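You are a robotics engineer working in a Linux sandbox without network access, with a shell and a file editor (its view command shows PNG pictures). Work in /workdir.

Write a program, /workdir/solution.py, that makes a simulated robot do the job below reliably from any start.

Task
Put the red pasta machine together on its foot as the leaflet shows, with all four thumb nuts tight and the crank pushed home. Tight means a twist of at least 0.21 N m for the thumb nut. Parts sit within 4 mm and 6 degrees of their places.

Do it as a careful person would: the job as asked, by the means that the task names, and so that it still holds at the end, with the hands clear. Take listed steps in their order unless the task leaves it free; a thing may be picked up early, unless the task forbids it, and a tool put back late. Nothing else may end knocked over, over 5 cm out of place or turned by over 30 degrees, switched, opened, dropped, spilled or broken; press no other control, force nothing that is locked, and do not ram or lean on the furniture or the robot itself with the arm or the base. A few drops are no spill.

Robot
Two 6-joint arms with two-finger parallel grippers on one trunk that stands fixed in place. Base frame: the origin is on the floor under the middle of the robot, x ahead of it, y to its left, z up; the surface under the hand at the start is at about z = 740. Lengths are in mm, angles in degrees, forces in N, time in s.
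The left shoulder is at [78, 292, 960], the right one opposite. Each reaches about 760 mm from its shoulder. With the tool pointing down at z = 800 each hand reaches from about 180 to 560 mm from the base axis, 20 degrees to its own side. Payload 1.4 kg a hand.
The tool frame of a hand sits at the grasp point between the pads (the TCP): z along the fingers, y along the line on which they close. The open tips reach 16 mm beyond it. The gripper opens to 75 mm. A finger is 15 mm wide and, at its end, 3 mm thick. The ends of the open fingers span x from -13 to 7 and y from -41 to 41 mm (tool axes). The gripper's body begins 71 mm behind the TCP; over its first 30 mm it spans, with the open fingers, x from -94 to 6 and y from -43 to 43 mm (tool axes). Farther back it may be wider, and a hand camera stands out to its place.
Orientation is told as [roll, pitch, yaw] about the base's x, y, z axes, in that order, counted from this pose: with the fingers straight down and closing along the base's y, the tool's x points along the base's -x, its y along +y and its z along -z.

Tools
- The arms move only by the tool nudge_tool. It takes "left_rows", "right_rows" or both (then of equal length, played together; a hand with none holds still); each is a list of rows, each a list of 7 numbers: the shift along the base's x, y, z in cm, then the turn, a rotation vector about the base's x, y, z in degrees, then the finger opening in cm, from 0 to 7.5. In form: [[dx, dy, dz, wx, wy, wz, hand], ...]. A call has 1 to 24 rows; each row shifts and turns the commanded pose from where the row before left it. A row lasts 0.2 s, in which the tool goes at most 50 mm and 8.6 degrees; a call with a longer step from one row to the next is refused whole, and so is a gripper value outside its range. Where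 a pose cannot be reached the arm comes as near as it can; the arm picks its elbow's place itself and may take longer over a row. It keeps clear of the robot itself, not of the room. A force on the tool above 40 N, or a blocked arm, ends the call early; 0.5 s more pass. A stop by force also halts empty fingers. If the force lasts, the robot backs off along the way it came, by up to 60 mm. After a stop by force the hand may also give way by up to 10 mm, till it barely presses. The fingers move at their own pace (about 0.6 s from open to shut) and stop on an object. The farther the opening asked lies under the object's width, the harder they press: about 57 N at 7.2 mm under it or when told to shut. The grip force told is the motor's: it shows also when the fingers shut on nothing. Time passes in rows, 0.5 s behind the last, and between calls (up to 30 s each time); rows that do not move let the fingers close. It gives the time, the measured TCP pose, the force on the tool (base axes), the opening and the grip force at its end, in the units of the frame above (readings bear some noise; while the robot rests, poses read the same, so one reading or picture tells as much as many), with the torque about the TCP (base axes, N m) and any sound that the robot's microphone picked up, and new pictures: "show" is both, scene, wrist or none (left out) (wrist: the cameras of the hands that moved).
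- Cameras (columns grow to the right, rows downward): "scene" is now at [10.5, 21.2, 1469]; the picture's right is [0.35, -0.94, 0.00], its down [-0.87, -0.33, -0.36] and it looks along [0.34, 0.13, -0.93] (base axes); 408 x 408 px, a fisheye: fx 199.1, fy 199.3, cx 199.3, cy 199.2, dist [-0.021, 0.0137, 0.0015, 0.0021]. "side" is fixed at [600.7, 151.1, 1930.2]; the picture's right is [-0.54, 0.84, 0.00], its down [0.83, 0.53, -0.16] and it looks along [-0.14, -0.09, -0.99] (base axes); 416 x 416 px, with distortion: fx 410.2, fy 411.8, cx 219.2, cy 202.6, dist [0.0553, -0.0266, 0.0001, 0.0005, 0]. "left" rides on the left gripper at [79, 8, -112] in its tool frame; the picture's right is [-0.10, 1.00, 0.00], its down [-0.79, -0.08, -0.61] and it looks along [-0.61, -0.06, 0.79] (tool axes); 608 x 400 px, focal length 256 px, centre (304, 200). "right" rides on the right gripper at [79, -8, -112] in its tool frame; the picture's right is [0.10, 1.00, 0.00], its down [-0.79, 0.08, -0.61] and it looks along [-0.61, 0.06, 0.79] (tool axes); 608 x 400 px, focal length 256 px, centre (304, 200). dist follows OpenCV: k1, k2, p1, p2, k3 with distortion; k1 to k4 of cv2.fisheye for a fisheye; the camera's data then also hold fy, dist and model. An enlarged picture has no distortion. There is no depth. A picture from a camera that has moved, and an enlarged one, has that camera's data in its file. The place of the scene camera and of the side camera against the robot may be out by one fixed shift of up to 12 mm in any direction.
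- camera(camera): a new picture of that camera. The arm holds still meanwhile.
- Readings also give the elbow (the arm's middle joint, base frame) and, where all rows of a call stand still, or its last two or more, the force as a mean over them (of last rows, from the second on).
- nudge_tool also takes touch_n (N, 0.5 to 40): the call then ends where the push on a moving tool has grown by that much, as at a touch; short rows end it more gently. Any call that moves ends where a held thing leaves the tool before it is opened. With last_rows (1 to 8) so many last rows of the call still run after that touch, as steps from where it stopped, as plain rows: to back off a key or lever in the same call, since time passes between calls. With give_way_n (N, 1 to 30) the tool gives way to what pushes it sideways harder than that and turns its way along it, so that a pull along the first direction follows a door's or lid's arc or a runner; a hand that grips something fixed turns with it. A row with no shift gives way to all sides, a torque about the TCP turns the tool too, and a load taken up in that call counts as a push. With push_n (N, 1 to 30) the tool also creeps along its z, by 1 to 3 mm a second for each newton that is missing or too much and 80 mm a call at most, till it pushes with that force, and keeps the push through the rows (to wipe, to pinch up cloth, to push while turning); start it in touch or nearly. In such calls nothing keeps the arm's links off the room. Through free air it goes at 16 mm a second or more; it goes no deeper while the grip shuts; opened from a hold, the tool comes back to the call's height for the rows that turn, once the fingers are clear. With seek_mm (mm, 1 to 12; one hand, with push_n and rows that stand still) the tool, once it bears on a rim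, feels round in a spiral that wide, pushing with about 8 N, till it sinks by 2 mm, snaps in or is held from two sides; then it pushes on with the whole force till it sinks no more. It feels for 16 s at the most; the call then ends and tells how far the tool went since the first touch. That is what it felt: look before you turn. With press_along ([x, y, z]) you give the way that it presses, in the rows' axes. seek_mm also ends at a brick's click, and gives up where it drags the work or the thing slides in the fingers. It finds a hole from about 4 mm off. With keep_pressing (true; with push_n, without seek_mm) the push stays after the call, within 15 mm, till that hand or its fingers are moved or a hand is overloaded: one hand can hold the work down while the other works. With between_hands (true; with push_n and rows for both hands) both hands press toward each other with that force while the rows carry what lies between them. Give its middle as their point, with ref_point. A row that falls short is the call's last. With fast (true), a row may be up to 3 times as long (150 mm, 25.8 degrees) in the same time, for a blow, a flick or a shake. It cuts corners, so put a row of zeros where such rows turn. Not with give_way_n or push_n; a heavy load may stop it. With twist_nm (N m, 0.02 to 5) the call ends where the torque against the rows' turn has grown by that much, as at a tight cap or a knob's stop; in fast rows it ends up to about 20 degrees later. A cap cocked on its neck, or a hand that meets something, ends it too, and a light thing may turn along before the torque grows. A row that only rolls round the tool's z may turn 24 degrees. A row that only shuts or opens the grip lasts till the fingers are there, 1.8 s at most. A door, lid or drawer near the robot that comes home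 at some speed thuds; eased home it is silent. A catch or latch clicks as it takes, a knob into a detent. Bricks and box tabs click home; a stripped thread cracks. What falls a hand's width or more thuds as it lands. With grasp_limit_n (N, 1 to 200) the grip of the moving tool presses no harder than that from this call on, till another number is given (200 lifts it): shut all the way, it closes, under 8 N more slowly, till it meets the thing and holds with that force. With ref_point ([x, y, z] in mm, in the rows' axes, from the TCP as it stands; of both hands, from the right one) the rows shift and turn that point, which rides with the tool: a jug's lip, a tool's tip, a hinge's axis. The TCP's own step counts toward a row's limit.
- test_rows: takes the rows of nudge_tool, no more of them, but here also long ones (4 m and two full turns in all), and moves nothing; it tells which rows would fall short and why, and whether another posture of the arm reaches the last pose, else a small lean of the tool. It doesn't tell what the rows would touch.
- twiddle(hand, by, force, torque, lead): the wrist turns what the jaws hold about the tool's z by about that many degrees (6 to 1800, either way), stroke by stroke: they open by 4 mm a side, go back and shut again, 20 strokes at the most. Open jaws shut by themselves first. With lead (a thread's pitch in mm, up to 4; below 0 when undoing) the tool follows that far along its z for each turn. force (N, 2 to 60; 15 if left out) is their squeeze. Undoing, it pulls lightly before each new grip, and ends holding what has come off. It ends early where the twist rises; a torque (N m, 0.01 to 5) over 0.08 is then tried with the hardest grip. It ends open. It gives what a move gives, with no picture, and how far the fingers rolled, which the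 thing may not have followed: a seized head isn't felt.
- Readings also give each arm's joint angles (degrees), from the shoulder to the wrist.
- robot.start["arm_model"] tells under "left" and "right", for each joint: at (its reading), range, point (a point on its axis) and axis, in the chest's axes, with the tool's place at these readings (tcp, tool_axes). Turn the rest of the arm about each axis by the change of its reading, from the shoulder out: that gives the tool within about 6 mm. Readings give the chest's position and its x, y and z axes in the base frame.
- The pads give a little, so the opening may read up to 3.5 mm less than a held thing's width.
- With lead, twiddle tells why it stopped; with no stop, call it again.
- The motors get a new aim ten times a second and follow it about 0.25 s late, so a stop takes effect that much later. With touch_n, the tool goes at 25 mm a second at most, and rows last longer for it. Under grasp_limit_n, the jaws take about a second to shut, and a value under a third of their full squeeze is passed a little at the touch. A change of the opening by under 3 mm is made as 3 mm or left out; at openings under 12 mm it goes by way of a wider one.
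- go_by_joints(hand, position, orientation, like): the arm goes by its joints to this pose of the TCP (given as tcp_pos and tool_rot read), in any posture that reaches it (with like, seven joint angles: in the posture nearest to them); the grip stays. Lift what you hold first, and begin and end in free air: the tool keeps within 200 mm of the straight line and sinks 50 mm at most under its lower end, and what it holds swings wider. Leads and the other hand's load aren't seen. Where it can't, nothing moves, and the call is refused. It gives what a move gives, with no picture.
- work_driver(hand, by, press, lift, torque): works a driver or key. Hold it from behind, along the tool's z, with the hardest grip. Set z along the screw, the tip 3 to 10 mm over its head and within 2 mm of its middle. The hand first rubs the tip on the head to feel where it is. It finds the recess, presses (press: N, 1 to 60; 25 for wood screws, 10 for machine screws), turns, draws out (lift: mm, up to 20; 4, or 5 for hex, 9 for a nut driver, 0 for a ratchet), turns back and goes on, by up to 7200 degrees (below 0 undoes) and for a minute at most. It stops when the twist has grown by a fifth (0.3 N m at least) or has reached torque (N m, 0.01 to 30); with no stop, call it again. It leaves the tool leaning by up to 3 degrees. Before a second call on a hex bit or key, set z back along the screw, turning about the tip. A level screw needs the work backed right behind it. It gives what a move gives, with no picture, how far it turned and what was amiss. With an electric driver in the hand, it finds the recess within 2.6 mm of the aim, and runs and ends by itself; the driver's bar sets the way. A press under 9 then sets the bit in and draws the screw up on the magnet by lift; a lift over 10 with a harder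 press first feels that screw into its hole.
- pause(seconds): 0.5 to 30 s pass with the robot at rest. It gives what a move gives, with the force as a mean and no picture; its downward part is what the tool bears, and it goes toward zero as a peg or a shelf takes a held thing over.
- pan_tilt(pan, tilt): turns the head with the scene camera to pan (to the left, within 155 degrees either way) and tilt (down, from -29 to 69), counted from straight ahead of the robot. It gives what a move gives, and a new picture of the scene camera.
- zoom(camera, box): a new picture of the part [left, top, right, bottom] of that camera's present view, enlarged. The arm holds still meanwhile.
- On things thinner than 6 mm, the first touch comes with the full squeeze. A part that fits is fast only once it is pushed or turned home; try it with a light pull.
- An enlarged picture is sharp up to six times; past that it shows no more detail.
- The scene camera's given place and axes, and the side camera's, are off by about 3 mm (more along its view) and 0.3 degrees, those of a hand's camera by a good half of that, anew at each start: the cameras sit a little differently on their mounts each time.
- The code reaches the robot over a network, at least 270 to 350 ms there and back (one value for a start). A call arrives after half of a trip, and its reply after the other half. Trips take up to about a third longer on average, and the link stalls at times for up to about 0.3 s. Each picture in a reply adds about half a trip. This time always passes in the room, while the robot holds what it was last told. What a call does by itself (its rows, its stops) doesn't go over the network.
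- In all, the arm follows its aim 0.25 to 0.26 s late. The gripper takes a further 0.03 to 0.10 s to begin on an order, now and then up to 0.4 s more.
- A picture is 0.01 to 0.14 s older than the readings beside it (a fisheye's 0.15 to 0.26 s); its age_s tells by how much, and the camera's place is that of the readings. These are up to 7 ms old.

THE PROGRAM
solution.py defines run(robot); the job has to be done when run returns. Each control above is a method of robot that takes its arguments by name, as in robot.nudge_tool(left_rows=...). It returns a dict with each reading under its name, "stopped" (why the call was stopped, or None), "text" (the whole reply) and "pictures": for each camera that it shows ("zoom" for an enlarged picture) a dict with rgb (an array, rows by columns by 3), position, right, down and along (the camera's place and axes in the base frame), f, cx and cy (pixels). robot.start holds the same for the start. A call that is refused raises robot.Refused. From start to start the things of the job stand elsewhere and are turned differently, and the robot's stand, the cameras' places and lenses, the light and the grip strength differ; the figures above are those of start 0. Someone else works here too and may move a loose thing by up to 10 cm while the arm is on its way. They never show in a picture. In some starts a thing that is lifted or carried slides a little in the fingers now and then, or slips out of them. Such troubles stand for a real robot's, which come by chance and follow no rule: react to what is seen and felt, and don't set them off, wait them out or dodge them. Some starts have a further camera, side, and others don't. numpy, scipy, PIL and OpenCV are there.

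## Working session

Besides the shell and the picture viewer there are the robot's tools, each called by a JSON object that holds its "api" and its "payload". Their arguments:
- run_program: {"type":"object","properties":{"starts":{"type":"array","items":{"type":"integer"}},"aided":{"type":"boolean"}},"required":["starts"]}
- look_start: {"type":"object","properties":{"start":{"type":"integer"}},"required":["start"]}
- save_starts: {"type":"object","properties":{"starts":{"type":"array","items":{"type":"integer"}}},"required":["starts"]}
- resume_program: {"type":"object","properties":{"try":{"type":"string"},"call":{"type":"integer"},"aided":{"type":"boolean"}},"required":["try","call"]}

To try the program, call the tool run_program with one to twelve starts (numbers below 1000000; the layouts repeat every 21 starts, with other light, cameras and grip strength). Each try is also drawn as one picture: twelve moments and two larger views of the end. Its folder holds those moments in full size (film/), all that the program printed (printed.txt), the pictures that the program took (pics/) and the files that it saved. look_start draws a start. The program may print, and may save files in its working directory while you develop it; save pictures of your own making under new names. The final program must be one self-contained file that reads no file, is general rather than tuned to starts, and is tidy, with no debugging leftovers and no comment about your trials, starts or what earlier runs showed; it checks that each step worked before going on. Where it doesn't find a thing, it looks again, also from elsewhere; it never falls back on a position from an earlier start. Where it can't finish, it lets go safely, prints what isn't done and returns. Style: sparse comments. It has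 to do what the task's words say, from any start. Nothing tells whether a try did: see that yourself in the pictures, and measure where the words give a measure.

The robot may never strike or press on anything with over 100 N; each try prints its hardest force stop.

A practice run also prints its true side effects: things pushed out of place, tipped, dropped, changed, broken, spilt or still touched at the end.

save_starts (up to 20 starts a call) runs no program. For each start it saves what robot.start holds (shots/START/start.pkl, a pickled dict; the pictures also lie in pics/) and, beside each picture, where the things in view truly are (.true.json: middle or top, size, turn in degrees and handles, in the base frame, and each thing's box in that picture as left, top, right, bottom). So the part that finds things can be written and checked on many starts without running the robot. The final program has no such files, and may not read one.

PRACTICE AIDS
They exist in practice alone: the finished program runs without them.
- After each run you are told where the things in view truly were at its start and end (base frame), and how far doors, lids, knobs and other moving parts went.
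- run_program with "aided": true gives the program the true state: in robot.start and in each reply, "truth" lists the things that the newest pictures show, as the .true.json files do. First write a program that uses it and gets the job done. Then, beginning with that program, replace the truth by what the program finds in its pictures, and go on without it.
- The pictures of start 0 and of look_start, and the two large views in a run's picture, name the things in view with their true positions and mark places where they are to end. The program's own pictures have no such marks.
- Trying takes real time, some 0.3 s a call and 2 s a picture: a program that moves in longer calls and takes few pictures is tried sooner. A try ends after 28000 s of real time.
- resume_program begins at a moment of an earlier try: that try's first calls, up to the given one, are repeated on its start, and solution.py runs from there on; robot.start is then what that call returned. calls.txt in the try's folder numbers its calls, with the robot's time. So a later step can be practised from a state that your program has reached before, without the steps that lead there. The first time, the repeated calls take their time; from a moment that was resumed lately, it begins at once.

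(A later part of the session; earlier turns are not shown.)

View /workdir/v/a.png

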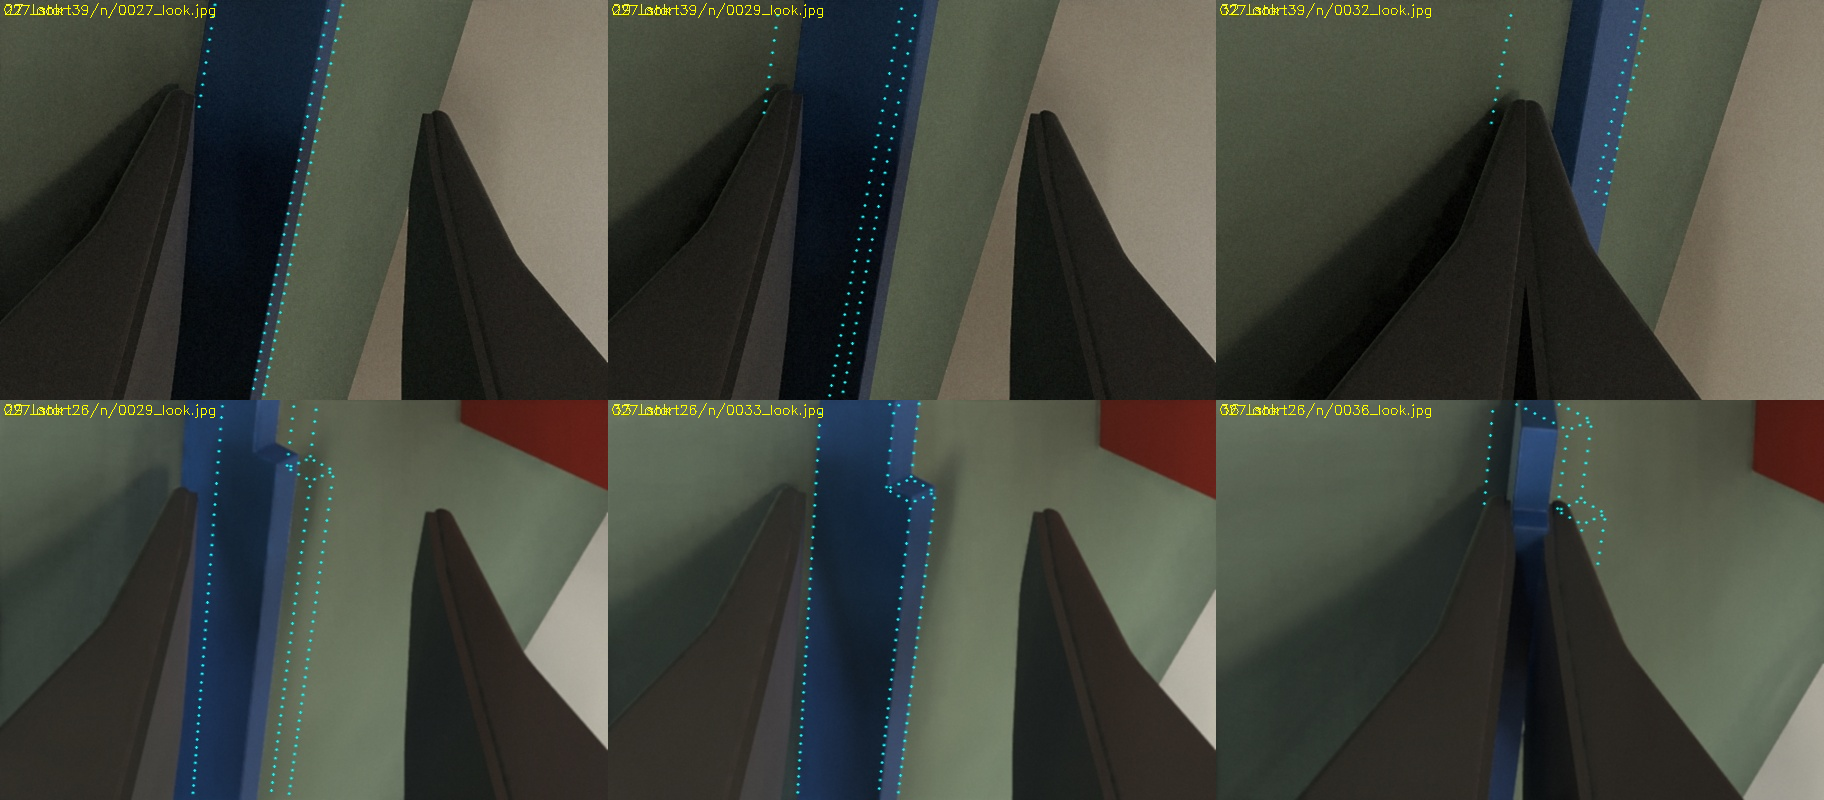

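```bash
cd /workdir; wc -l src/*.py; cat lg.sh; cat mk.sh; cat full.sh; ./lg.sh 027_start39 15 45 | cut -c1-220
```

```text
   103 src/a_math.py
    92 src/b_shapes.py
   120 src/c_parts.py
   345 src/d_arm.py
   239 src/e_view.py
   261 src/f_bench.py
   636 src/g_plan.py
   301 src/h_eyes.py
   521 src/i_hands.py
   196 src/j_job.py
  2814 total
#!/bin/bash
# lg.sh run from to [pattern]
awk -v a=$2 -v b=$3 '$1 ~ /^[0-9]+$/ && $1>=a && $1<=b' /workdir/runs/$1/log.txt | grep -E "${4:-.}" | sed -E 's/array//g; s/ +/ /g; s/\[ /[/g; s/ \]/]/g' | cut -c1-170
#!/bin/bash
# usage: mk.sh '{"until":10}' [extra.py]
cd /workdir; echo "${1:-{\}}" > setup.json; cat src/*.py dev.py $2 > solution.py; python -c "import ast;ast.parse(open('solution.py').read())"; python -m pyflakes solution.py 2>/dev/null | grep -v 'redefinition\|imported but' | head
./mk.sh '{"secs":5200,"troubles":25}'
 15 26 anchor [1.76 3.74 0.15 0.56 -2.33 0.74] q 0.82 n 2073
 15 26 cpu 2.5
 16 34 travel right 13 rows; miss [-0.18 0.37 0.05 -0.3 0.12 -0.03] [1.65 -0.88 -2.33] bias [0.04 -0.2 -0.3 0.04 0.09 -0.13]
 17 34 anchor [3.45 0.51 4.15 0.3 -0.21 -0.4] q 0.80 n 2621
 18 40 travel right 20 rows; miss [0.08 0.03 -0.52 0.15 0.01 -0.35] [0.99 0.98 2.54] bias [0.02 -0.21 -0.17 0. 0.09 -0.04]
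 19 40 anchor [-0.71 0.41 2.91 -0.29 1.1 -0.43] q 0.79 n 2214
 20 45 travel right 18 rows; miss [0.02 0.13 -0.14 -0.56 -0.13 0.06] [0.98 0.92 1.52] bias [0.01 -0.24 -0.13 0.14 0.12 -0.06]
 21 45 spot [(([11.34, -4.45, -0.2 , 1.51, 1.62, 4.09]), 'agree 0.98 q 0.88 shown 0.85')]
 23 48 spot [(([-1.56, 1.19, 1.37, 0.42, -1.89, -0.71]), 'agree 0.93 q 0.88 shown 0.76')]
 25 52 landed at [-11.34 -5.49 3.92 -0.14 0.21 0.01]
 26 54 landed at [-10.95 -5.16 4.19 0.12 -0.38 0.09]
 28 57 slid to [0.83 -1.27 3.1 0.32 -0.96 0.17] [1.2 -0.3 -0.2]
 31 62 shut at [-1.55 -2.88 -1.18 0.13 0.6 0.17] [-1.3 -0.8 0.4]
 32 62 width 0.0 of 4
 34 66 TROUBLE missed the scraper
 34 66 CHECKPOINT 19
 34 66 == scraper right from [751.38 -4.21 748.87] to [355. -500. 740.] cost 48.6 final 0 rough 1 gap 3 lean 62 0 slant [-61. 6. -10.] pinch [0. 0. 12.] [1. 0. 0.]
 35 68 reset moved [-0.01 -0.01 0.06 -0.02 -0.02 0.04]
 36 70 travel right 3 rows; miss [0.15 -0.03 -0.03 0.01 0.05 0.03] [-0.35 1.59 0.55] bias [-0.11 -0.4 0.01 0.12 0.06 -0.12]
 37 70 others [(473, 10, np.False_, ([0.29, 0. , 0.96])), (559, 17, np.True_, ([-0.16, -0.13, 0.98])), (1496, 179, np.True_, ([-1. , -0.01, 0.02])), (1360, 146, np.True_,
 37 70 spot [(([11.73, 14.99, 1.15, -29.32, 84.69, 1.91]), 'agree 0.93 q 0.88 shown 0.99')]
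 37 70 TROUBLE the scraper is not as it seemed
 37 70 CHECKPOINT 19
 37 70 CHECKPOINT 19
 37 70 == crank frame right from [741.56 -161.22 770.94] to [324.8 -497. 740.] cost 14.2 final 0 rough 0 gap 9 lean 45 45 slant [0. 0. 0.] pinch [-30. 0. 47.] [0. 1. 0.]
 37 70 cpu 2.3
 39 80 travel right 23 rows; miss [-0.04 -0.19 -0.41 0.48 0.23 -0.25] [0.57 -1.21 3.74] bias [-0.1 -0.35 0.11 0. 0. -0.05]
 40 80 spot [(([1.42, -5.94, 3.26, -0.3 , 0.07, 6.41]), 'agree 0.87 q 0.85 shown 0.96')]
 40 80 frames [(2324, 161, 8), (2227, 126, -172), (2832, 179, 8), (2384, 138, -172)]
 42 83 spot [(([-0.85, 0.73, 1.03, -0.13, 0.42, 0.18]), 'agree 0.96 q 0.87 shown 0.90')]
 42 83 at 14 miss in tool [2.48 -0.85 0.69 0.35 -0.01 0.24]
 44 87 pulse [0. -0.36 0. -0.68 0.17 0.] got [0.01 -0.58 0.11 -0.84 0.02 0.01]
 45 89 pulse [0. 0. 0. 0.37 0.16 0.] got [0. 0.06 -0.19 0.76 0.28 0.02]
 45 89 at 0 miss in tool [0.33 -0.17 -1.57 0.32 0.17 -0.02]
```

```bash
cd /workdir; cat src/i_hands.py
```

```text
# ---------------------------------------------------------------- handling

WEIGHTS = {'dial frame': 3.0, 'crank frame': 3.0, 'chute': 1.0, 'scraper': 0.1, 'bearing': 0.2, 'roller': 1.2,
           'yoke': 0.5, 'nut': 0.1, 'hopper': 0.5, 'crank': 0.5}
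# The hand's camera sees these along their length, so the head's has to help.
END_ON = ('scraper', 'roller')
NUT_OPENING, NUT_ADVANCE, LIGHT_GRIP, TWIST, PUSH = 46.0, 0.85, 12, 0.26, 32.0


class Hands:
    """Fetches parts, carries them and sets them down or in."""

    def __init__(self, arms, bench, eyes, planner):
        self.arms, self.bench, self.eyes, self.planner = arms, bench, eyes, planner
        self.gauged, self.crank_drift = set(), 0.0

    def travel(self, arm, goal, opening=None):
        if slack(goal) < 0:
            raise Trouble('out of reach')
        for other in self.arms:
            if other is not arm and not other.parked and not other.held:
                arm.parked = True
                self.travel(other, PARK)
        if arm.adrift or arm.calls > 12 and not arm.held:
            arm.reset_command()
        opening = arm.opening if opening is None else opening
        path = [arm.q]
        for corner in self.planner.route(arm, goal, opening):
            path += arm.sweep(path[-1], corner, 30 if arm.held else 42)
            path[-1:] = [(path[-2] + 3 * corner) / 4, corner]
        arm.follow(path[1:], opening)
        arm.parked = goal is PARK or goal is ALOFT
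        arm.pulse_leads = {way: lead / 2 for way, lead in arm.pulse_leads.items()}
        log('  travel', arm.name, len(path), 'rows; miss', arm.q - goal, arm.tool()[:3, 3] - arm.tool(goal)[:3, 3], 'bias', arm.bias)  # DEBUG

    def gauge(self, arm):
        """Learns an arm's errors from pictures of its fingers and of the foot."""
        if arm in self.gauged:
            return
        s, middle, good = arm.side, self.bench.foot.place[:3, 3], 0
        for k, (at, lean, yaw) in enumerate((((-115, 120, 192), 10, 10), ((-85, 90, 182), 25, -70), ((-65, 60, 192), 30, 60))):
            tool = pose(rz(-35 * s) @ ry(-lean) @ rz(yaw * s) @ DOWN, middle + np.array(at) * (1, s, 1))
            self.travel(arm, arm.joints(tool), 75)
            if k == 0:
                self.eyes.gauge_fingers(arm, self.eyes.look(arm, apply(arm.tool(), [(0, -42, 16), (0, 42, 16), (0, 0, -30)]), 8))
            good += self.eyes.anchor(arm, self.eyes.look(arm))
        if good < 2:
            raise Trouble(f'the {arm.name} hand does not see the foot')
        self.gauged.add(arm)

    def pick(self, thing, move):
        """Pinches a part as planned and lifts it."""
        arm, opening = move.arm, np.clip(move.span + 2 * move.gap, 12, 75)
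        self.gauge(arm)
        tool = thing.place @ move.tool
        self.travel(arm, arm.joints(shifted(tool, HOVER * way_out(tool))), opening)
        kind, was = thing.kind, thing.place
        if not self.eyes.spot(arm, thing, 5):
            raise Lost(thing)
        if thing.kind != kind or norm(offset(thing.place, was)[3:]) > 25:
            raise Trouble(f'the {kind} is not as it seemed')
        tool = thing.place @ move.tool
        arm.follow(arm.line(shifted(tool, 14 * way_out(tool)), 10))
        self.eyes.spot(arm, thing, 2)
        if move.scooping:
            self.scoop(arm, thing.place @ move.tool)
        else:
            self.pinch(arm, thing, move, opening)
        log('   width', arm.width, 'of', move.width)  # DEBUG
        if not max(move.width - 5, 1) < arm.width < move.span + 3:
            self.let_go(arm, opening)
            thing.upset = True
            raise Lost(thing) if len(thing.failures) > 3 - 2 * thing.unproven else Trouble(f'missed the {thing.kind}')
        grip = inv(thing.place) @ arm.tool()
        slid = move.tool[:3, 1] @ (apply(move.tool, PINCH) - apply(grip, PINCH)) * move.tool[:3, 1]
        share = np.clip((arm.width - move.width) / (move.span - move.width + 1e-6), 0, 1)
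        across = unit(share * move.tool[:3, 1] + (1 - share) * move.grip[:3, 1])
        slid += across @ (apply(move.grip, PINCH) - apply(move.tool, PINCH)) * across
        squared = angle(grip[:3, 1], across) * unit(np.cross(grip[:3, 1], across))
        arm.in_hand = arm.last_seen = arm.as_taken = inv(nudged(grip, np.r_[slid, squared], apply(grip, PINCH)))
        for giver in self.arms:
            if giver.held:
                self.let_go(giver, giver.width + 18)
        arm.held, arm.weight, thing.unproven = thing, WEIGHTS[thing.kind], False
        arm.follow(arm.line(shifted(arm.tool(), HOVER * way_out(arm.tool())), 12))
        view = self.eyes.look(arm, apply(thing.place, thing.shape.corners), 12 + norm(squared) / 2)
        if not self.eyes.gauge_load(arm, view, 1.5 + norm(squared) / 25):
            raise Trouble(f'the {thing.kind} is not seen in the hand')

    def pinch(self, arm, thing, move, opening):
        """Lowers the open fingers round a part and shuts them, unless they have come to rest on top of it."""
        tool = thing.place @ move.tool
        lowest = np.vstack([apply(tool, LOWEST), finger_centres(tool[None], np.array([opening]))[0]])
        grazing = (lowest[:, 2] - self.bench.floor(lowest)).min() < 3
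        for height, tolerance in ((14, (4, 0.4 * move.gap, 5, 3, 4, 3)), (2 * grazing, (1.8, 0.4 * move.gap, 1.5, 3, 4, 3))):
            goal = shifted(tool, height * way_out(tool))
            if height < 14:
                arm.follow(arm.line(goal, 8), free=not grazing)
            arm.trim(goal, apply(goal, PINCH), np.kron(np.eye(2), goal[:3, :3].T) / np.c_[list(tolerance)], 2)
            log('   at', height, 'miss in tool', np.kron(np.eye(2), goal[:3, :3].T) @ offset(arm.tool(), goal))  # DEBUG
        if grazing:
            arm.press(arm.line(shifted(tool, -1.5 * UP))[-1:] * 2, [np.zeros(6)] * 2, PINCH)
            log('   grazed at', offset(arm.tool(), tool))  # DEBUG
        thin = np.ptp(apply(thing.place, thing.shape.corners)[:, 2]) < 7
        for dips in range(3):
            above = (apply(arm.tool(), PINCH) - apply(tool, PINCH))[2]
            if above > (-1 if thin else 3) and dips < 2:
                arm.dip(above + 2 * thin, PINCH, 0.5)
                log('   dipped from', above, 'to', offset(arm.tool(), tool))  # DEBUG
        if above < (4.5 if thing.kind == 'scraper' and not grazing else 7.5):
            arm.grip(0)

    def scoop(self, arm, tool):
        """Slides the lower finger over the table up to a standing scraper, and keeps it down while the jaws shut."""
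        up, ahead = tool[:3, 1] * np.sign(tool[2, 1]), unit(tool[:3, 2] * (1, 1, 0))
        goal, down = shifted(tool, 8 * up + 1.5 * ahead), np.r_[-UP, 0, 0, 0]
        start = shifted(goal, 7 * UP - 11 * ahead)
        arm.follow(arm.line(start, 8), 26, free=False)
        arm.trim(start, apply(start, TIPS), np.diag([0.5, 0.5, 0.2, 0.2, 0.2, 0.2]), 2)
        for _ in range(2):
            arm.dip(max((arm.tool() - goal)[2, 3], 0) + 3, TIPS, 0.5)
            log('   landed at', offset(arm.tool(), goal))  # DEBUG
        self.eyes.note_look(arm)  # DEBUG
        for _ in range(3):
            if (goal - arm.tool())[:3, 3] @ ahead > 1.5:
                path = arm.line(shifted(goal, (min((arm.tool() - goal)[2, 3], 3) - 2) * UP), 2)
                arm.press(path, [1.2 * down] * len(path), TIPS)
                log('   slid to', offset(arm.tool(), goal), arm.force)  # DEBUG
        self.eyes.note_look(arm)  # DEBUG
        openings = np.array([26, 26, 22, 22, 18, 18, 14, 14, 0, 0, 0])
        path = arm.joints(np.array([shifted(arm.tool(), (max(width, 10) - 30) / 2 * up) for width in openings]))
        arm.send(arm.pressing(path, [2 * down] * len(path), TIPS), openings, grasp_limit_n=200)
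        arm.grip(0)
        log('   shut at', offset(arm.tool(), tool), arm.force)  # DEBUG
        self.eyes.note_look(arm)  # DEBUG

    def hand_over(self, giver):
        """A scraper that lay flat is held by its edges, so the other hand takes it by its faces."""
        thing, taker = giver.held, next(arm for arm in self.arms if arm is not giver)
        self.travel(giver, PARK)
        self.gauge(taker)
        posture, move = self.planner.handover(giver, taker)
        log('== hand over', giver.name, posture, 'cost %.1f' % move.cost, apply(move.tool, PINCH), move.tool[:3, 2])  # DEBUG
        self.travel(giver, posture)
        thing.failures.append((taker, move.tool))
        self.pick(thing, move)
        return taker

    def drag(self, thing, push):
        """Pushes a part over the table."""
        arm, way, was = push.arm, unit(push.shift), thing.middle()
        self.gauge(arm)
        self.travel(arm, arm.joints(shifted(push.tool, 40 * UP)), push.width)
        for doubt, height in ((5, 20), (2, 0)):
            if not self.eyes.spot(arm, thing, doubt) and doubt == 5:
                raise Lost(thing)
            options = self.planner.pushes(thing, way, push.at, [arm], push.tool)
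            if not options or norm(thing.middle() - was) > 25:
                raise Trouble(f'the {thing.kind} is not as it seemed')
            push = min(options, key=lambda other: other.cost + norm(other.shift - push.shift) / 3)
            log('   touch %.1f' % push.cost, thing.middle(), push.normal, push.width, push.shift)  # DEBUG
            start = shifted(push.tool, height * UP - 4 * push.normal)
            if norm(offset(start, arm.tool())[3:]) > 6:
                self.travel(arm, arm.joints(shifted(start, 20 * UP)), push.width)
            arm.follow(arm.line(start, 8), push.width)
        tool, normal, shift = push.tool, push.normal, push.shift
        arm.trim(start, apply(start, PINCH), np.diag([0.5, 0.5, 0.5, 0.1, 0.1, 0.1]), 2)
        log('   above', offset(arm.tool(), start), 'lean', lean(tool), arm.q)  # DEBUG
        gone = np.r_[0, 1, 2.5, np.arange(5, norm(shift) + 4, 5.0)]
        path = arm.joints(np.array([shifted(tool, far * way - min(far / 2, 3) * UP - max(3 - far, 0) * normal) for far in gone]))
        if slack(path).min() < -1:
            raise Trouble('out of reach')
        arm.press(path, np.outer(np.minimum(gone / 10, 1), np.r_[0.4 * (way - UP), 0, 0, 0]), (0, 0, 10))
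        log('   dragged', offset(arm.tool(), tool), 'of', shift, arm.force)  # DEBUG
        thing.place, thing.upset = pushed(thing, push.at, (arm.tool()[:3, 3] - tool[:3, 3]) * (1, 1, 0)), True
        arm.follow(arm.line(shifted(arm.tool(), 36 * UP), 8), free=False)
        if not self.eyes.spot(arm, thing, 8, False):
            self.bench.things.remove(thing)

    def let_go(self, arm, opening, height=HOVER):
        """Opens the hand and draws it back."""
        arm.held, arm.weight = None, 0.0
        arm.grip(opening)
        tool = arm.tool()
        paths = [arm.joints(np.array([shifted(tool, far * way) for far in np.linspace(0, height, 6)[1:]]))
                 for way in (way_out(tool), unit(way_out(tool) - tool[:3, 2]), -tool[:3, 2])]
        paths = [path for path in paths if slack(path).min() > min(2, slack(arm.q) - 0.5)]
        arm.follow(paths[0] if paths else arm.sweep(arm.q, arm.q - (0, height / 8, 0, 0, 0, 0), 10))

    def release_opening(self, arm):
        """How wide the fingers have room to open."""
        for gap in (9, 6, 4):
            width = np.clip(arm.width + 2 * gap + 2, 12, 75)
            tips = finger_centres(arm.tool()[None], np.array([width]))
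            if self.planner.clearance(tips, np.tile(FINGER_BALLS[:, 3], 2), [arm.held], 3, False)[0] > 1:
                break
        return width

    def holding(self, arm, place):
        return place @ inv(arm.in_hand)

    def set_down(self, arm, target):
        thing = arm.held
        self.travel(arm, arm.joints(self.holding(arm, shifted(target.place, target.entry * UP))))
        self.eyes.gauge_load(arm, self.eyes.look(arm, apply(thing.place, thing.shape.corners), 12))
        self.stir(arm, target, -5, 0.5, np.zeros(7))
        for _ in range(3):
            depth = self.depth(arm, target)
            if depth > -2.5:
                break
            self.stir(arm, target, depth - 7, 0.5, np.zeros(3))
        log('   set down at', offset(thing.place, target.place))  # DEBUG
        if self.depth(arm, target) > 15:
            raise Trouble(f'the {thing.kind} does not reach the table')
        self.let_go(arm, self.release_opening(arm))
        thing.place = self.bench.rested(thing.shape, levelled(thing), thing.middle())
        thing.moves += 1
        if not self.eyes.spot(arm, thing, 5):
            raise Lost(thing)

    def put_back(self, arm):
        """Draws the part in the hand out of wherever it is, and sets it down on a free spot."""
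        thing = arm.held
        if self.planner.clearance(apply(thing.place, thing.shape.at)[None], 0, [thing], table=False)[0] < 4:
            top = self.bench.foot.place[2, 3] + STUD_TOP + 15 - apply(thing.place, thing.shape.corners)[:, 2].min()
            arm.follow(arm.line(shifted(arm.tool(), np.clip(top, 10, 125) * UP), 8), free=False)
        usual = [nearest_rest(thing), RESTS[thing.kind][0]]
        hanging = [ry(-lean) @ DOWN @ arm.in_hand[:3, :3] for lean in (0, 25)]
        for rests, count, leeway in ((usual, 140, 1), (usual, 2000, 3), (hanging, 2000, 3), (hanging, 2000, 12)):
            spot = self.planner.best_target(arm, self.planner.spots(thing, rests, count), leeway)
            if spot:
                thing.upset = rests is hanging
                return self.set_down(arm, spot)
        raise Trouble(f'there is no place to set the {thing.kind} down')

    def watch(self, arm, target, margin):
        """Sets the arm's error and the part's place in the hand right, by a picture of the part and its seat."""
        thing = arm.held
        gate = shifted(target.gate(), -4 * target.way)
        view = self.eyes.look(arm, np.vstack([apply(p, thing.shape.corners) for p in (thing.place, gate)]), margin)
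        head = self.eyes.anchor(arm, view) and thing.kind in END_ON and self.eyes.glance(thing.middle())
        if not self.eyes.gauge_load(arm, view, 1.0, head):
            raise Trouble(f'the {thing.kind} is not seen in the hand')

    def aim(self, arm, target, gate):
        """Lines the part up so that the shoulder alone can take it to the gate."""
        weights = np.diag(1 / np.array(GATES[arm.held.kind][1]))
        for look in range(3):
            self.watch(arm, target, 22)
            for pulses in range(3):
                step, miss = arm.correction(self.holding(arm, gate), gate[:3, 3], weights, later=[1])
                step[1] = 0 if 0.2 < step[1] < 1.3 else step[1] - 0.6
                log('    aim', offset(arm.held.place, gate), 'miss %.1f' % miss)  # DEBUG
                if miss < 1 + 0.2 * look and not step[1] or not step.any():
                    break
                arm.pulse(step)
            if pulses < 2:
                break
        if arm.held.kind in ROUND:
            target.adopt(arm.held.place, ROUND[arm.held.kind])

    def depth(self, arm, target):
        """How far the part still is from its target."""
< truncated 61 characters >@ target.way

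    def stir(self, arm, target, depth, push, sways, oval=(1, 1), plumb=False):
        """Presses the part toward a depth, while a sideways force of the given sizes goes round an oval."""
        now = self.depth(arm, target)
        line = shifted(arm.held.place, -now * target.way) if plumb else target.place
        places = [shifted(line, d * target.way) for d in np.linspace(now, depth, len(sways) + 1)[1:]]
        if sways[-1] > 1.5:
            places = places[-1:] * len(places)
        first = self.bench.foot.place[:3, 0]
        axes, phases = np.array([first, np.cross(target.way, first)]), np.arange(len(sways)) * np.pi / 4
        forces = np.c_[np.cos(phases), np.sin(phases)] * oval * np.c_[sways] @ axes - push * target.way
        twists = 0.11 * sways * np.sin(phases / 2) * (arm.held.kind == 'scraper' and sways[-1] > 1.5 and oval[0] == 1)
        self.force_through(arm, places, np.c_[forces, np.outer(twists, UP)])

    def force_through(self, arm, places, wrenches):
        path = arm.joints(self.holding(arm, np.array(places)))
        if slack(path).min() < -1:
            raise Trouble('out of reach')
        arm.press(path, wrenches, arm.in_hand[:3, 3])

    def sink(self, arm, target):
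        """Lowers the part to its target, feeling round wherever it sticks; tells whether it has got there."""
        narrows, ovals = map(np.array, zip(*GATES[arm.held.kind][0].items()))
        narrows = narrows - norm(target.place[:3, 3] - target.seat[:3, 3])
        stuck = 0
        while stuck < 3:
            depth = self.depth(arm, target)
            if depth < 1.2 or stuck and depth < min(4, narrows[narrows > 0].min() - 2):
                return True
            if stuck:
                stop, oval = depth - 3.5, ovals[np.argmin(np.abs(narrows - depth))]
                self.stir(arm, target, stop, 1.8, np.linspace(0.4, 1.6, 22) + 0.8 * stuck, oval)
            else:
                stop = max(*(narrows[narrows < depth + 2] - 4), depth - 28, -2.5)
                plumb = depth > narrows.max() and target.way[2] > 0.9
                self.stir(arm, target, stop, 2.2, np.full(int((depth - stop) / 5) + 7, 1 - 0.5 * plumb), plumb=plumb)
            log('   sink', stuck, 'at', offset(arm.held.place, target.place), 'stop %.1f' % stop, arm.force)  # DEBUG
            stuck = 0 if self.depth(arm, target) < stop + 1.8 else stuck + 1
        return False

    def approaches(self, arm, target):
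        """The lead-ins that the arm has reach and room for, best first."""
        gate, rated = target.gate(), []
        for first, stages in lead_ins(arm.held.kind):
            tools = self.holding(arm, gate @ np.array([first] + [stage[0] for stage in stages]))
            q, cost = self.planner.strain(arm, tools, 10 * UP, 25, 1)
            if np.isfinite(cost).all():
                room = self.planner.arm_clearance(arm, q, [arm.width], [arm.held], 4).min()
                outward = gate[:3, :3] @ stages[0][1][:3] @ unit((gate[:3, 3] - self.bench.foot.place[:3, 3]) * X)
                rated.append((cost.max() - 2 * room - 3 * outward * (arm.held.kind == 'bearing'), first, stages))
        return [(first, stages) for _, first, stages in sorted(rated, key=lambda r: r[0])[:2]] or [(np.eye(4), [])]

    def lead_in(self, arm, gate, first, stages):
        down = np.r_[-1.5 * UP, 0, 0, 0]
        places, wrenches = [gate @ shifted(first, -z * UP) for z in (-1, 1, 2.5, 2.5)], [down] * 4
        for place, wrench, rows in stages:
            start, before, step = places[-1], wrenches[-1], offset(gate @ place, places[-1])
            wrench = down + np.kron(np.eye(2), gate[:3, :3]) @ wrench
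            for share in np.linspace(0, 1, rows + 1)[1:]:
                places.append(nudged(start, share * step))
                wrenches.append(before + share * (wrench - before))
        self.force_through(arm, places, wrenches)
        log('   led in to', offset(arm.held.place, gate))  # DEBUG

    def insert(self, arm, target):
        """Takes the part in the hand through its gate and down to its seat."""
        kind, ways = arm.held.kind, self.approaches(arm, target)
        self.travel(arm, arm.joints(self.holding(arm, shifted(target.gate() @ ways[0][0], 14 * target.way))))
        self.watch(arm, target, 200)
        if kind == 'nut':
            return self.start_nut(arm, target)
        along, swing = target.place[:3, 1], arm.jacobian(target.place[:3, 3])[:3, 1]
        aside = np.clip(12 * (swing @ along) / swing[2], -2, 2) * (kind == 'roller')
        sight = (target.gate() - arm.camera())[:3, 3]
        doubtful = np.r_[0, 0, 0, 0.3 * UP] if kind in END_ON else np.r_[unit(sight - sight @ target.way * target.way), 0, 0, 0]
        for attempt, farther in enumerate((0, 1.5, 0, -1.5, 3, -3)):
            first, stages = ways[attempt // 2 % len(ways)]
            gate = nudged(target.gate(), farther * doubtful)
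            arm.follow(arm.line(self.holding(arm, shifted(gate @ first, aside * along + 5 * target.way)), 6), free=not attempt)
            self.aim(arm, target, shifted(gate @ first, aside * along))
            if stages:
                self.lead_in(arm, gate, first, stages)
            if self.sink(arm, target) and kind == 'chute':
                self.stir(arm, target, target.seat[2, 3] - target.place[2, 3] - 2, 1.8, np.linspace(0.8, 3, 20), (1, 0.3))
            self.watch(arm, target, 22)
            off = offset(arm.held.place, target.place)[:3]
            log('   ended at', offset(arm.held.place, target.place), 'aside', aside)  # DEBUG
            deep, sideways = self.depth(arm, target) < (8 if kind == 'crank' else 4.3), np.cross(off, target.way)
            if deep and norm(sideways @ along if kind in END_ON else sideways) < 4 and angle(arm.held.place[:3, 1], along) < 4:
                return
            aside = np.clip(aside - 0.6 * off @ along, -3, 3) * (kind in END_ON)
        raise Trouble(f'the {kind} does not go in')

    def peck(self, arm, target):
        """Lowers the nut onto its stud; tells whether the tip has entered."""
        goal, touches = 4.5, 0
        while touches < 2 and goal > -8 and self.depth(arm, target) > 8:
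            arm.dip(self.depth(arm, target) - goal, arm.in_hand[:3, 3], 0.6)
            log('   dipped to', offset(arm.held.place, target.place), arm.force)  # DEBUG
            touching = self.depth(arm, target) < 11 or norm(arm.force) > 10
            goal, touches = goal - (2.5 if touching else 5), touches + touching
        self.watch(arm, target, 22)
        log('   nut at', offset(arm.held.place, target.place))  # DEBUG
        return self.depth(arm, target) < 8.5 and norm(offset(arm.held.place, target.place)[:2]) < 4.5

    def start_nut(self, arm, target):
        """Sets the nut on its stud and gives it a first turn.

        The camera tells distance poorly, so each try goes to where the stud is likeliest to be after the misses."""
        arm.follow(arm.line(self.holding(arm, shifted(target.gate(), 10 * UP)), 6))
        target.place = self.eyes.gauge_stud(arm, target.place)
        sight = unit((target.place - arm.camera())[:3, 3] * (1, 1, 0))
        grid = np.mgrid[-4:3:0.25, -2:2:0.25].reshape(2, -1).T
        spots, odds = grid @ [sight, np.cross(UP, sight)], np.exp(-norm((grid + (0.6, 0.1)) / (1.5, 0.6), axis=1) ** 2 / 2)
        for _ in range(16):
            likeliest = max(spots, key=lambda spot: odds @ np.exp(-norm(spots - spot, axis=1) ** 2))
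            self.aim(arm, target, shifted(target.gate(), likeliest))
            if self.peck(arm, target):
                break
            odds *= 1 - 0.8 * np.exp(-norm((spots - (arm.held.place - target.place)[:3, 3])[:, :2], axis=1) ** 2)
            for _ in range(4):
                if self.depth(arm, target) < 12:
                    arm.pulse(arm.sinking(self.depth(arm, target) - 15, arm.in_hand[:3, 3]))
        else:
            raise Trouble('the nut does not go on')
        start = shifted(target.place, (self.depth(arm, target) - 2) * UP)
        places = np.array([start @ pose(rz(-a)) for a in range(8, 180, 8)])
        q, cost = self.planner.strain(arm, self.holding(arm, places), 20 * UP, 36, 6)
        free = np.isfinite(cost)
        free[free] = self.planner.arm_clearance(arm, q[free], [arm.width + 14], [arm.held], 6) > -1
        count = int(np.cumprod(free).sum())
        log('   first stroke', count * 8)  # DEBUG
        if count:
            self.force_through(arm, places[:count], [np.r_[-1.8 * UP, 0, 0, 0]] * count)

    def twists(self, arm, nut, path):
        """Makes a stroke in short steps, and yields the twist about the nut's axis after each."""
        aims = [arm.rest_aim(q) + way * arm.band(q) for q, way in zip(path, arm.leads(path, arm.LEAST_STEP))]
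        for i in range(2, min(len(path), 23), 2):
            arm.send([aims[i - 1], aims[i], aims[i]])
            yield arm.torque[2] + np.cross((arm.tool() - nut.place)[:3, 3], arm.force)[2] / 1000

    def tighten(self, arm, nut, path, idle, firm):
        """A stroke with the hardest grip; counts on the steps in a row in which the nut withstands the twist."""
        try:
            for twist, friction in zip(self.twists(arm, nut, path), idle):
                firm = (firm + 1) * (twist - friction > TWIST)
                log('    twist %.2f idle %.2f' % (twist, friction))  # DEBUG
                if firm > 1:
                    break
        except Slipped:
            firm += 1
        arm.grip(NUT_OPENING, LIGHT_GRIP)
        if arm.adrift:
            arm.reset_command()
        return firm

    def screw_down(self, nut, seat):
        """Runs a nut down its stud with a light grip, then with the hardest till it is tight.

        The joints' friction shows in the twist, so a stroke with open fingers is made first to tell it."""
        nut.place = shifted(seat, (nut.place - seat)[2, 3] * UP)
        arm, tools = self.planner.stroke(nut)
        log('== screw', arm.name, 'lean', lean(tools[0]), 'range', 6 * (len(tools) - 1))  # DEBUG
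        self.gauge(arm)
        self.travel(arm, arm.joints(shifted(tools[0], 24 * way_out(tools[0]))), NUT_OPENING)
        self.eyes.anchor(arm, self.eyes.look(arm), nut)
        arm.follow(arm.line(tools[0], 8))
        tools, turns = inv(nut.place) @ tools, (len(tools) - 1) / 60
        lead, idle, firm, seen = np.zeros(6), [], 0, True
        try:
            for count in range(int(18 / turns)):
                if count % 3 == 0 or idle or not seen:
                    seen = self.eyes.gauge_nut(arm, nut, seat)
                    goal = nut.place @ tools[0]
                    arm.trim(goal, apply(goal, PINCH), np.kron(np.eye(2), goal[:3, :3].T) / np.c_[[2, 3, 2, 4, 5, 20]], 2)
                height, path = (nut.place - seat)[2, 3], arm.joints(nut.place @ tools)
                log('   height %.2f' % height)  # DEBUG
                legs = []
                if idle or not seen:
                    arm.grip(0)
                    if abs(arm.width - 26) > 4:
                        nut.failures.append((arm, tools[0]))
                        raise Trouble('missed the nut') if seen or len(nut.failures) < 3 else Lost(nut)
                if idle:
                    firm = self.tighten(arm, nut, path, idle, firm)
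                    if firm > 1 and height < 2:
                        return
                elif height < 0.4 or count * turns > 12:
                    arm.grip(NUT_OPENING)
                    idle = list(self.twists(arm, nut, path))
                else:
                    legs = [(paced(path), 0)]
                last = len(path) - 1 if legs else np.argmin(norm(path - arm.q, axis=1))
                arm.stride(legs + [(paced(path[last::-1]), NUT_OPENING)], lead, grasp_limit_n=LIGHT_GRIP)
                lead = np.clip(lead + 0.6 * (path[0] - arm.q), -2, 2)
                nut.place = shifted(nut.place, -min(NUT_ADVANCE * turns, height) * UP)
            raise Trouble('the nut does not get tight')
        finally:
            self.let_go(arm, NUT_OPENING, 30)

    def swing_down(self, arm, seat):
        """Lets the crank down along its arc, the handle turning in a light grip."""
        start, tool = offset(inv(seat) @ arm.held.place, np.eye(4))[4], arm.tool()
        handles = np.array([apply(seat @ pose(ry(a)), HANDLE) for a in np.linspace(start, 0, 19)])
        q, cost = self.planner.strain(arm, raised(np.array([tool] * 19), handles - handles[0] + 1.5 * seat[:3, 1]), 20 * UP, 30, 2)
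        free = np.isfinite(cost)
        free[free] = self.planner.arm_clearance(arm, q[free], [arm.width + 10], [arm.held], 6) > -1
        count = int(np.cumprod(free).sum())
        log('   swing down from', start, 'steps', count)  # DEBUG
        if count > 1:
            arm.grip(0, 3)
            arm.follow(q[1:count], free=False)

    def push_home(self, crank, seat):
        """Takes the crank by its hub, turns it to hang straight down and presses it in."""
        way, crank.place = seat[:3, 1], seat
        arm, grip = self.planner.pushing_grip(crank, seat)
        log('== push', arm.name, (seat @ grip)[:3, 2], arm.joints(seat @ grip))  # DEBUG
        self.gauge(arm)
        tool = shifted(seat @ grip, -8 * way)
        self.travel(arm, arm.joints(shifted(tool, 35 * way_out(tool))), 42)
        try:
            off = self.eyes.gauge_crank(arm, crank, seat)
            tool = seat @ pose(ry(off[4]), (0, min(off[1], 0), 0)) @ grip
            for height in (14, 0):
                goal = shifted(tool, height * way_out(tool))
                arm.follow(arm.line(goal, 8))
                self.eyes.anchor(arm, self.eyes.look(arm, apply(seat, crank.shape.corners), 40))
                arm.trim(goal, apply(goal, PINCH), np.kron(np.eye(2), goal[:3, :3].T) / np.c_[[1.5, 3, 1.5, 3, 4, 3]], 2)
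            arm.grip(0)
            log('   width', arm.width)  # DEBUG
            if abs(arm.width - 19) > 3:
                crank.failures.append((arm, grip))
                raise Trouble('missed the crank')
            goal = nudged(arm.tool(), np.r_[(0.5 - off[1]) * way, -(off[4] + self.crank_drift) * way], seat[:3, 3])
            for _ in range(2):
                arm.follow(arm.line(goal, 3), free=False)
            ramp = PUSH * np.r_[np.linspace(0, 1, 11), np.ones(5), np.linspace(1, 0, 8)]
            arm.press([arm.joints(goal)] * len(ramp), np.outer(ramp, np.r_[way, 0, 0, 0]), apply(inv(goal), seat[:3, 3]))
            log('   pushed', offset(arm.tool(), goal), arm.force)  # DEBUG
        finally:
            self.let_go(arm, 42, 35)
        off = self.eyes.gauge_crank(arm, crank, seat)
        self.crank_drift = np.clip(self.crank_drift + 0.4 * off[4], -6, 6)
        if off[1] < -3.8 or abs(off[4]) > 3.5:
            raise Trouble('the crank is not home')


class Lost(Trouble):
    """A part is not where it was."""

    def __init__(self, thing):
        super().__init__(f'the {thing.kind} is gone')
        self.thing = thing
```

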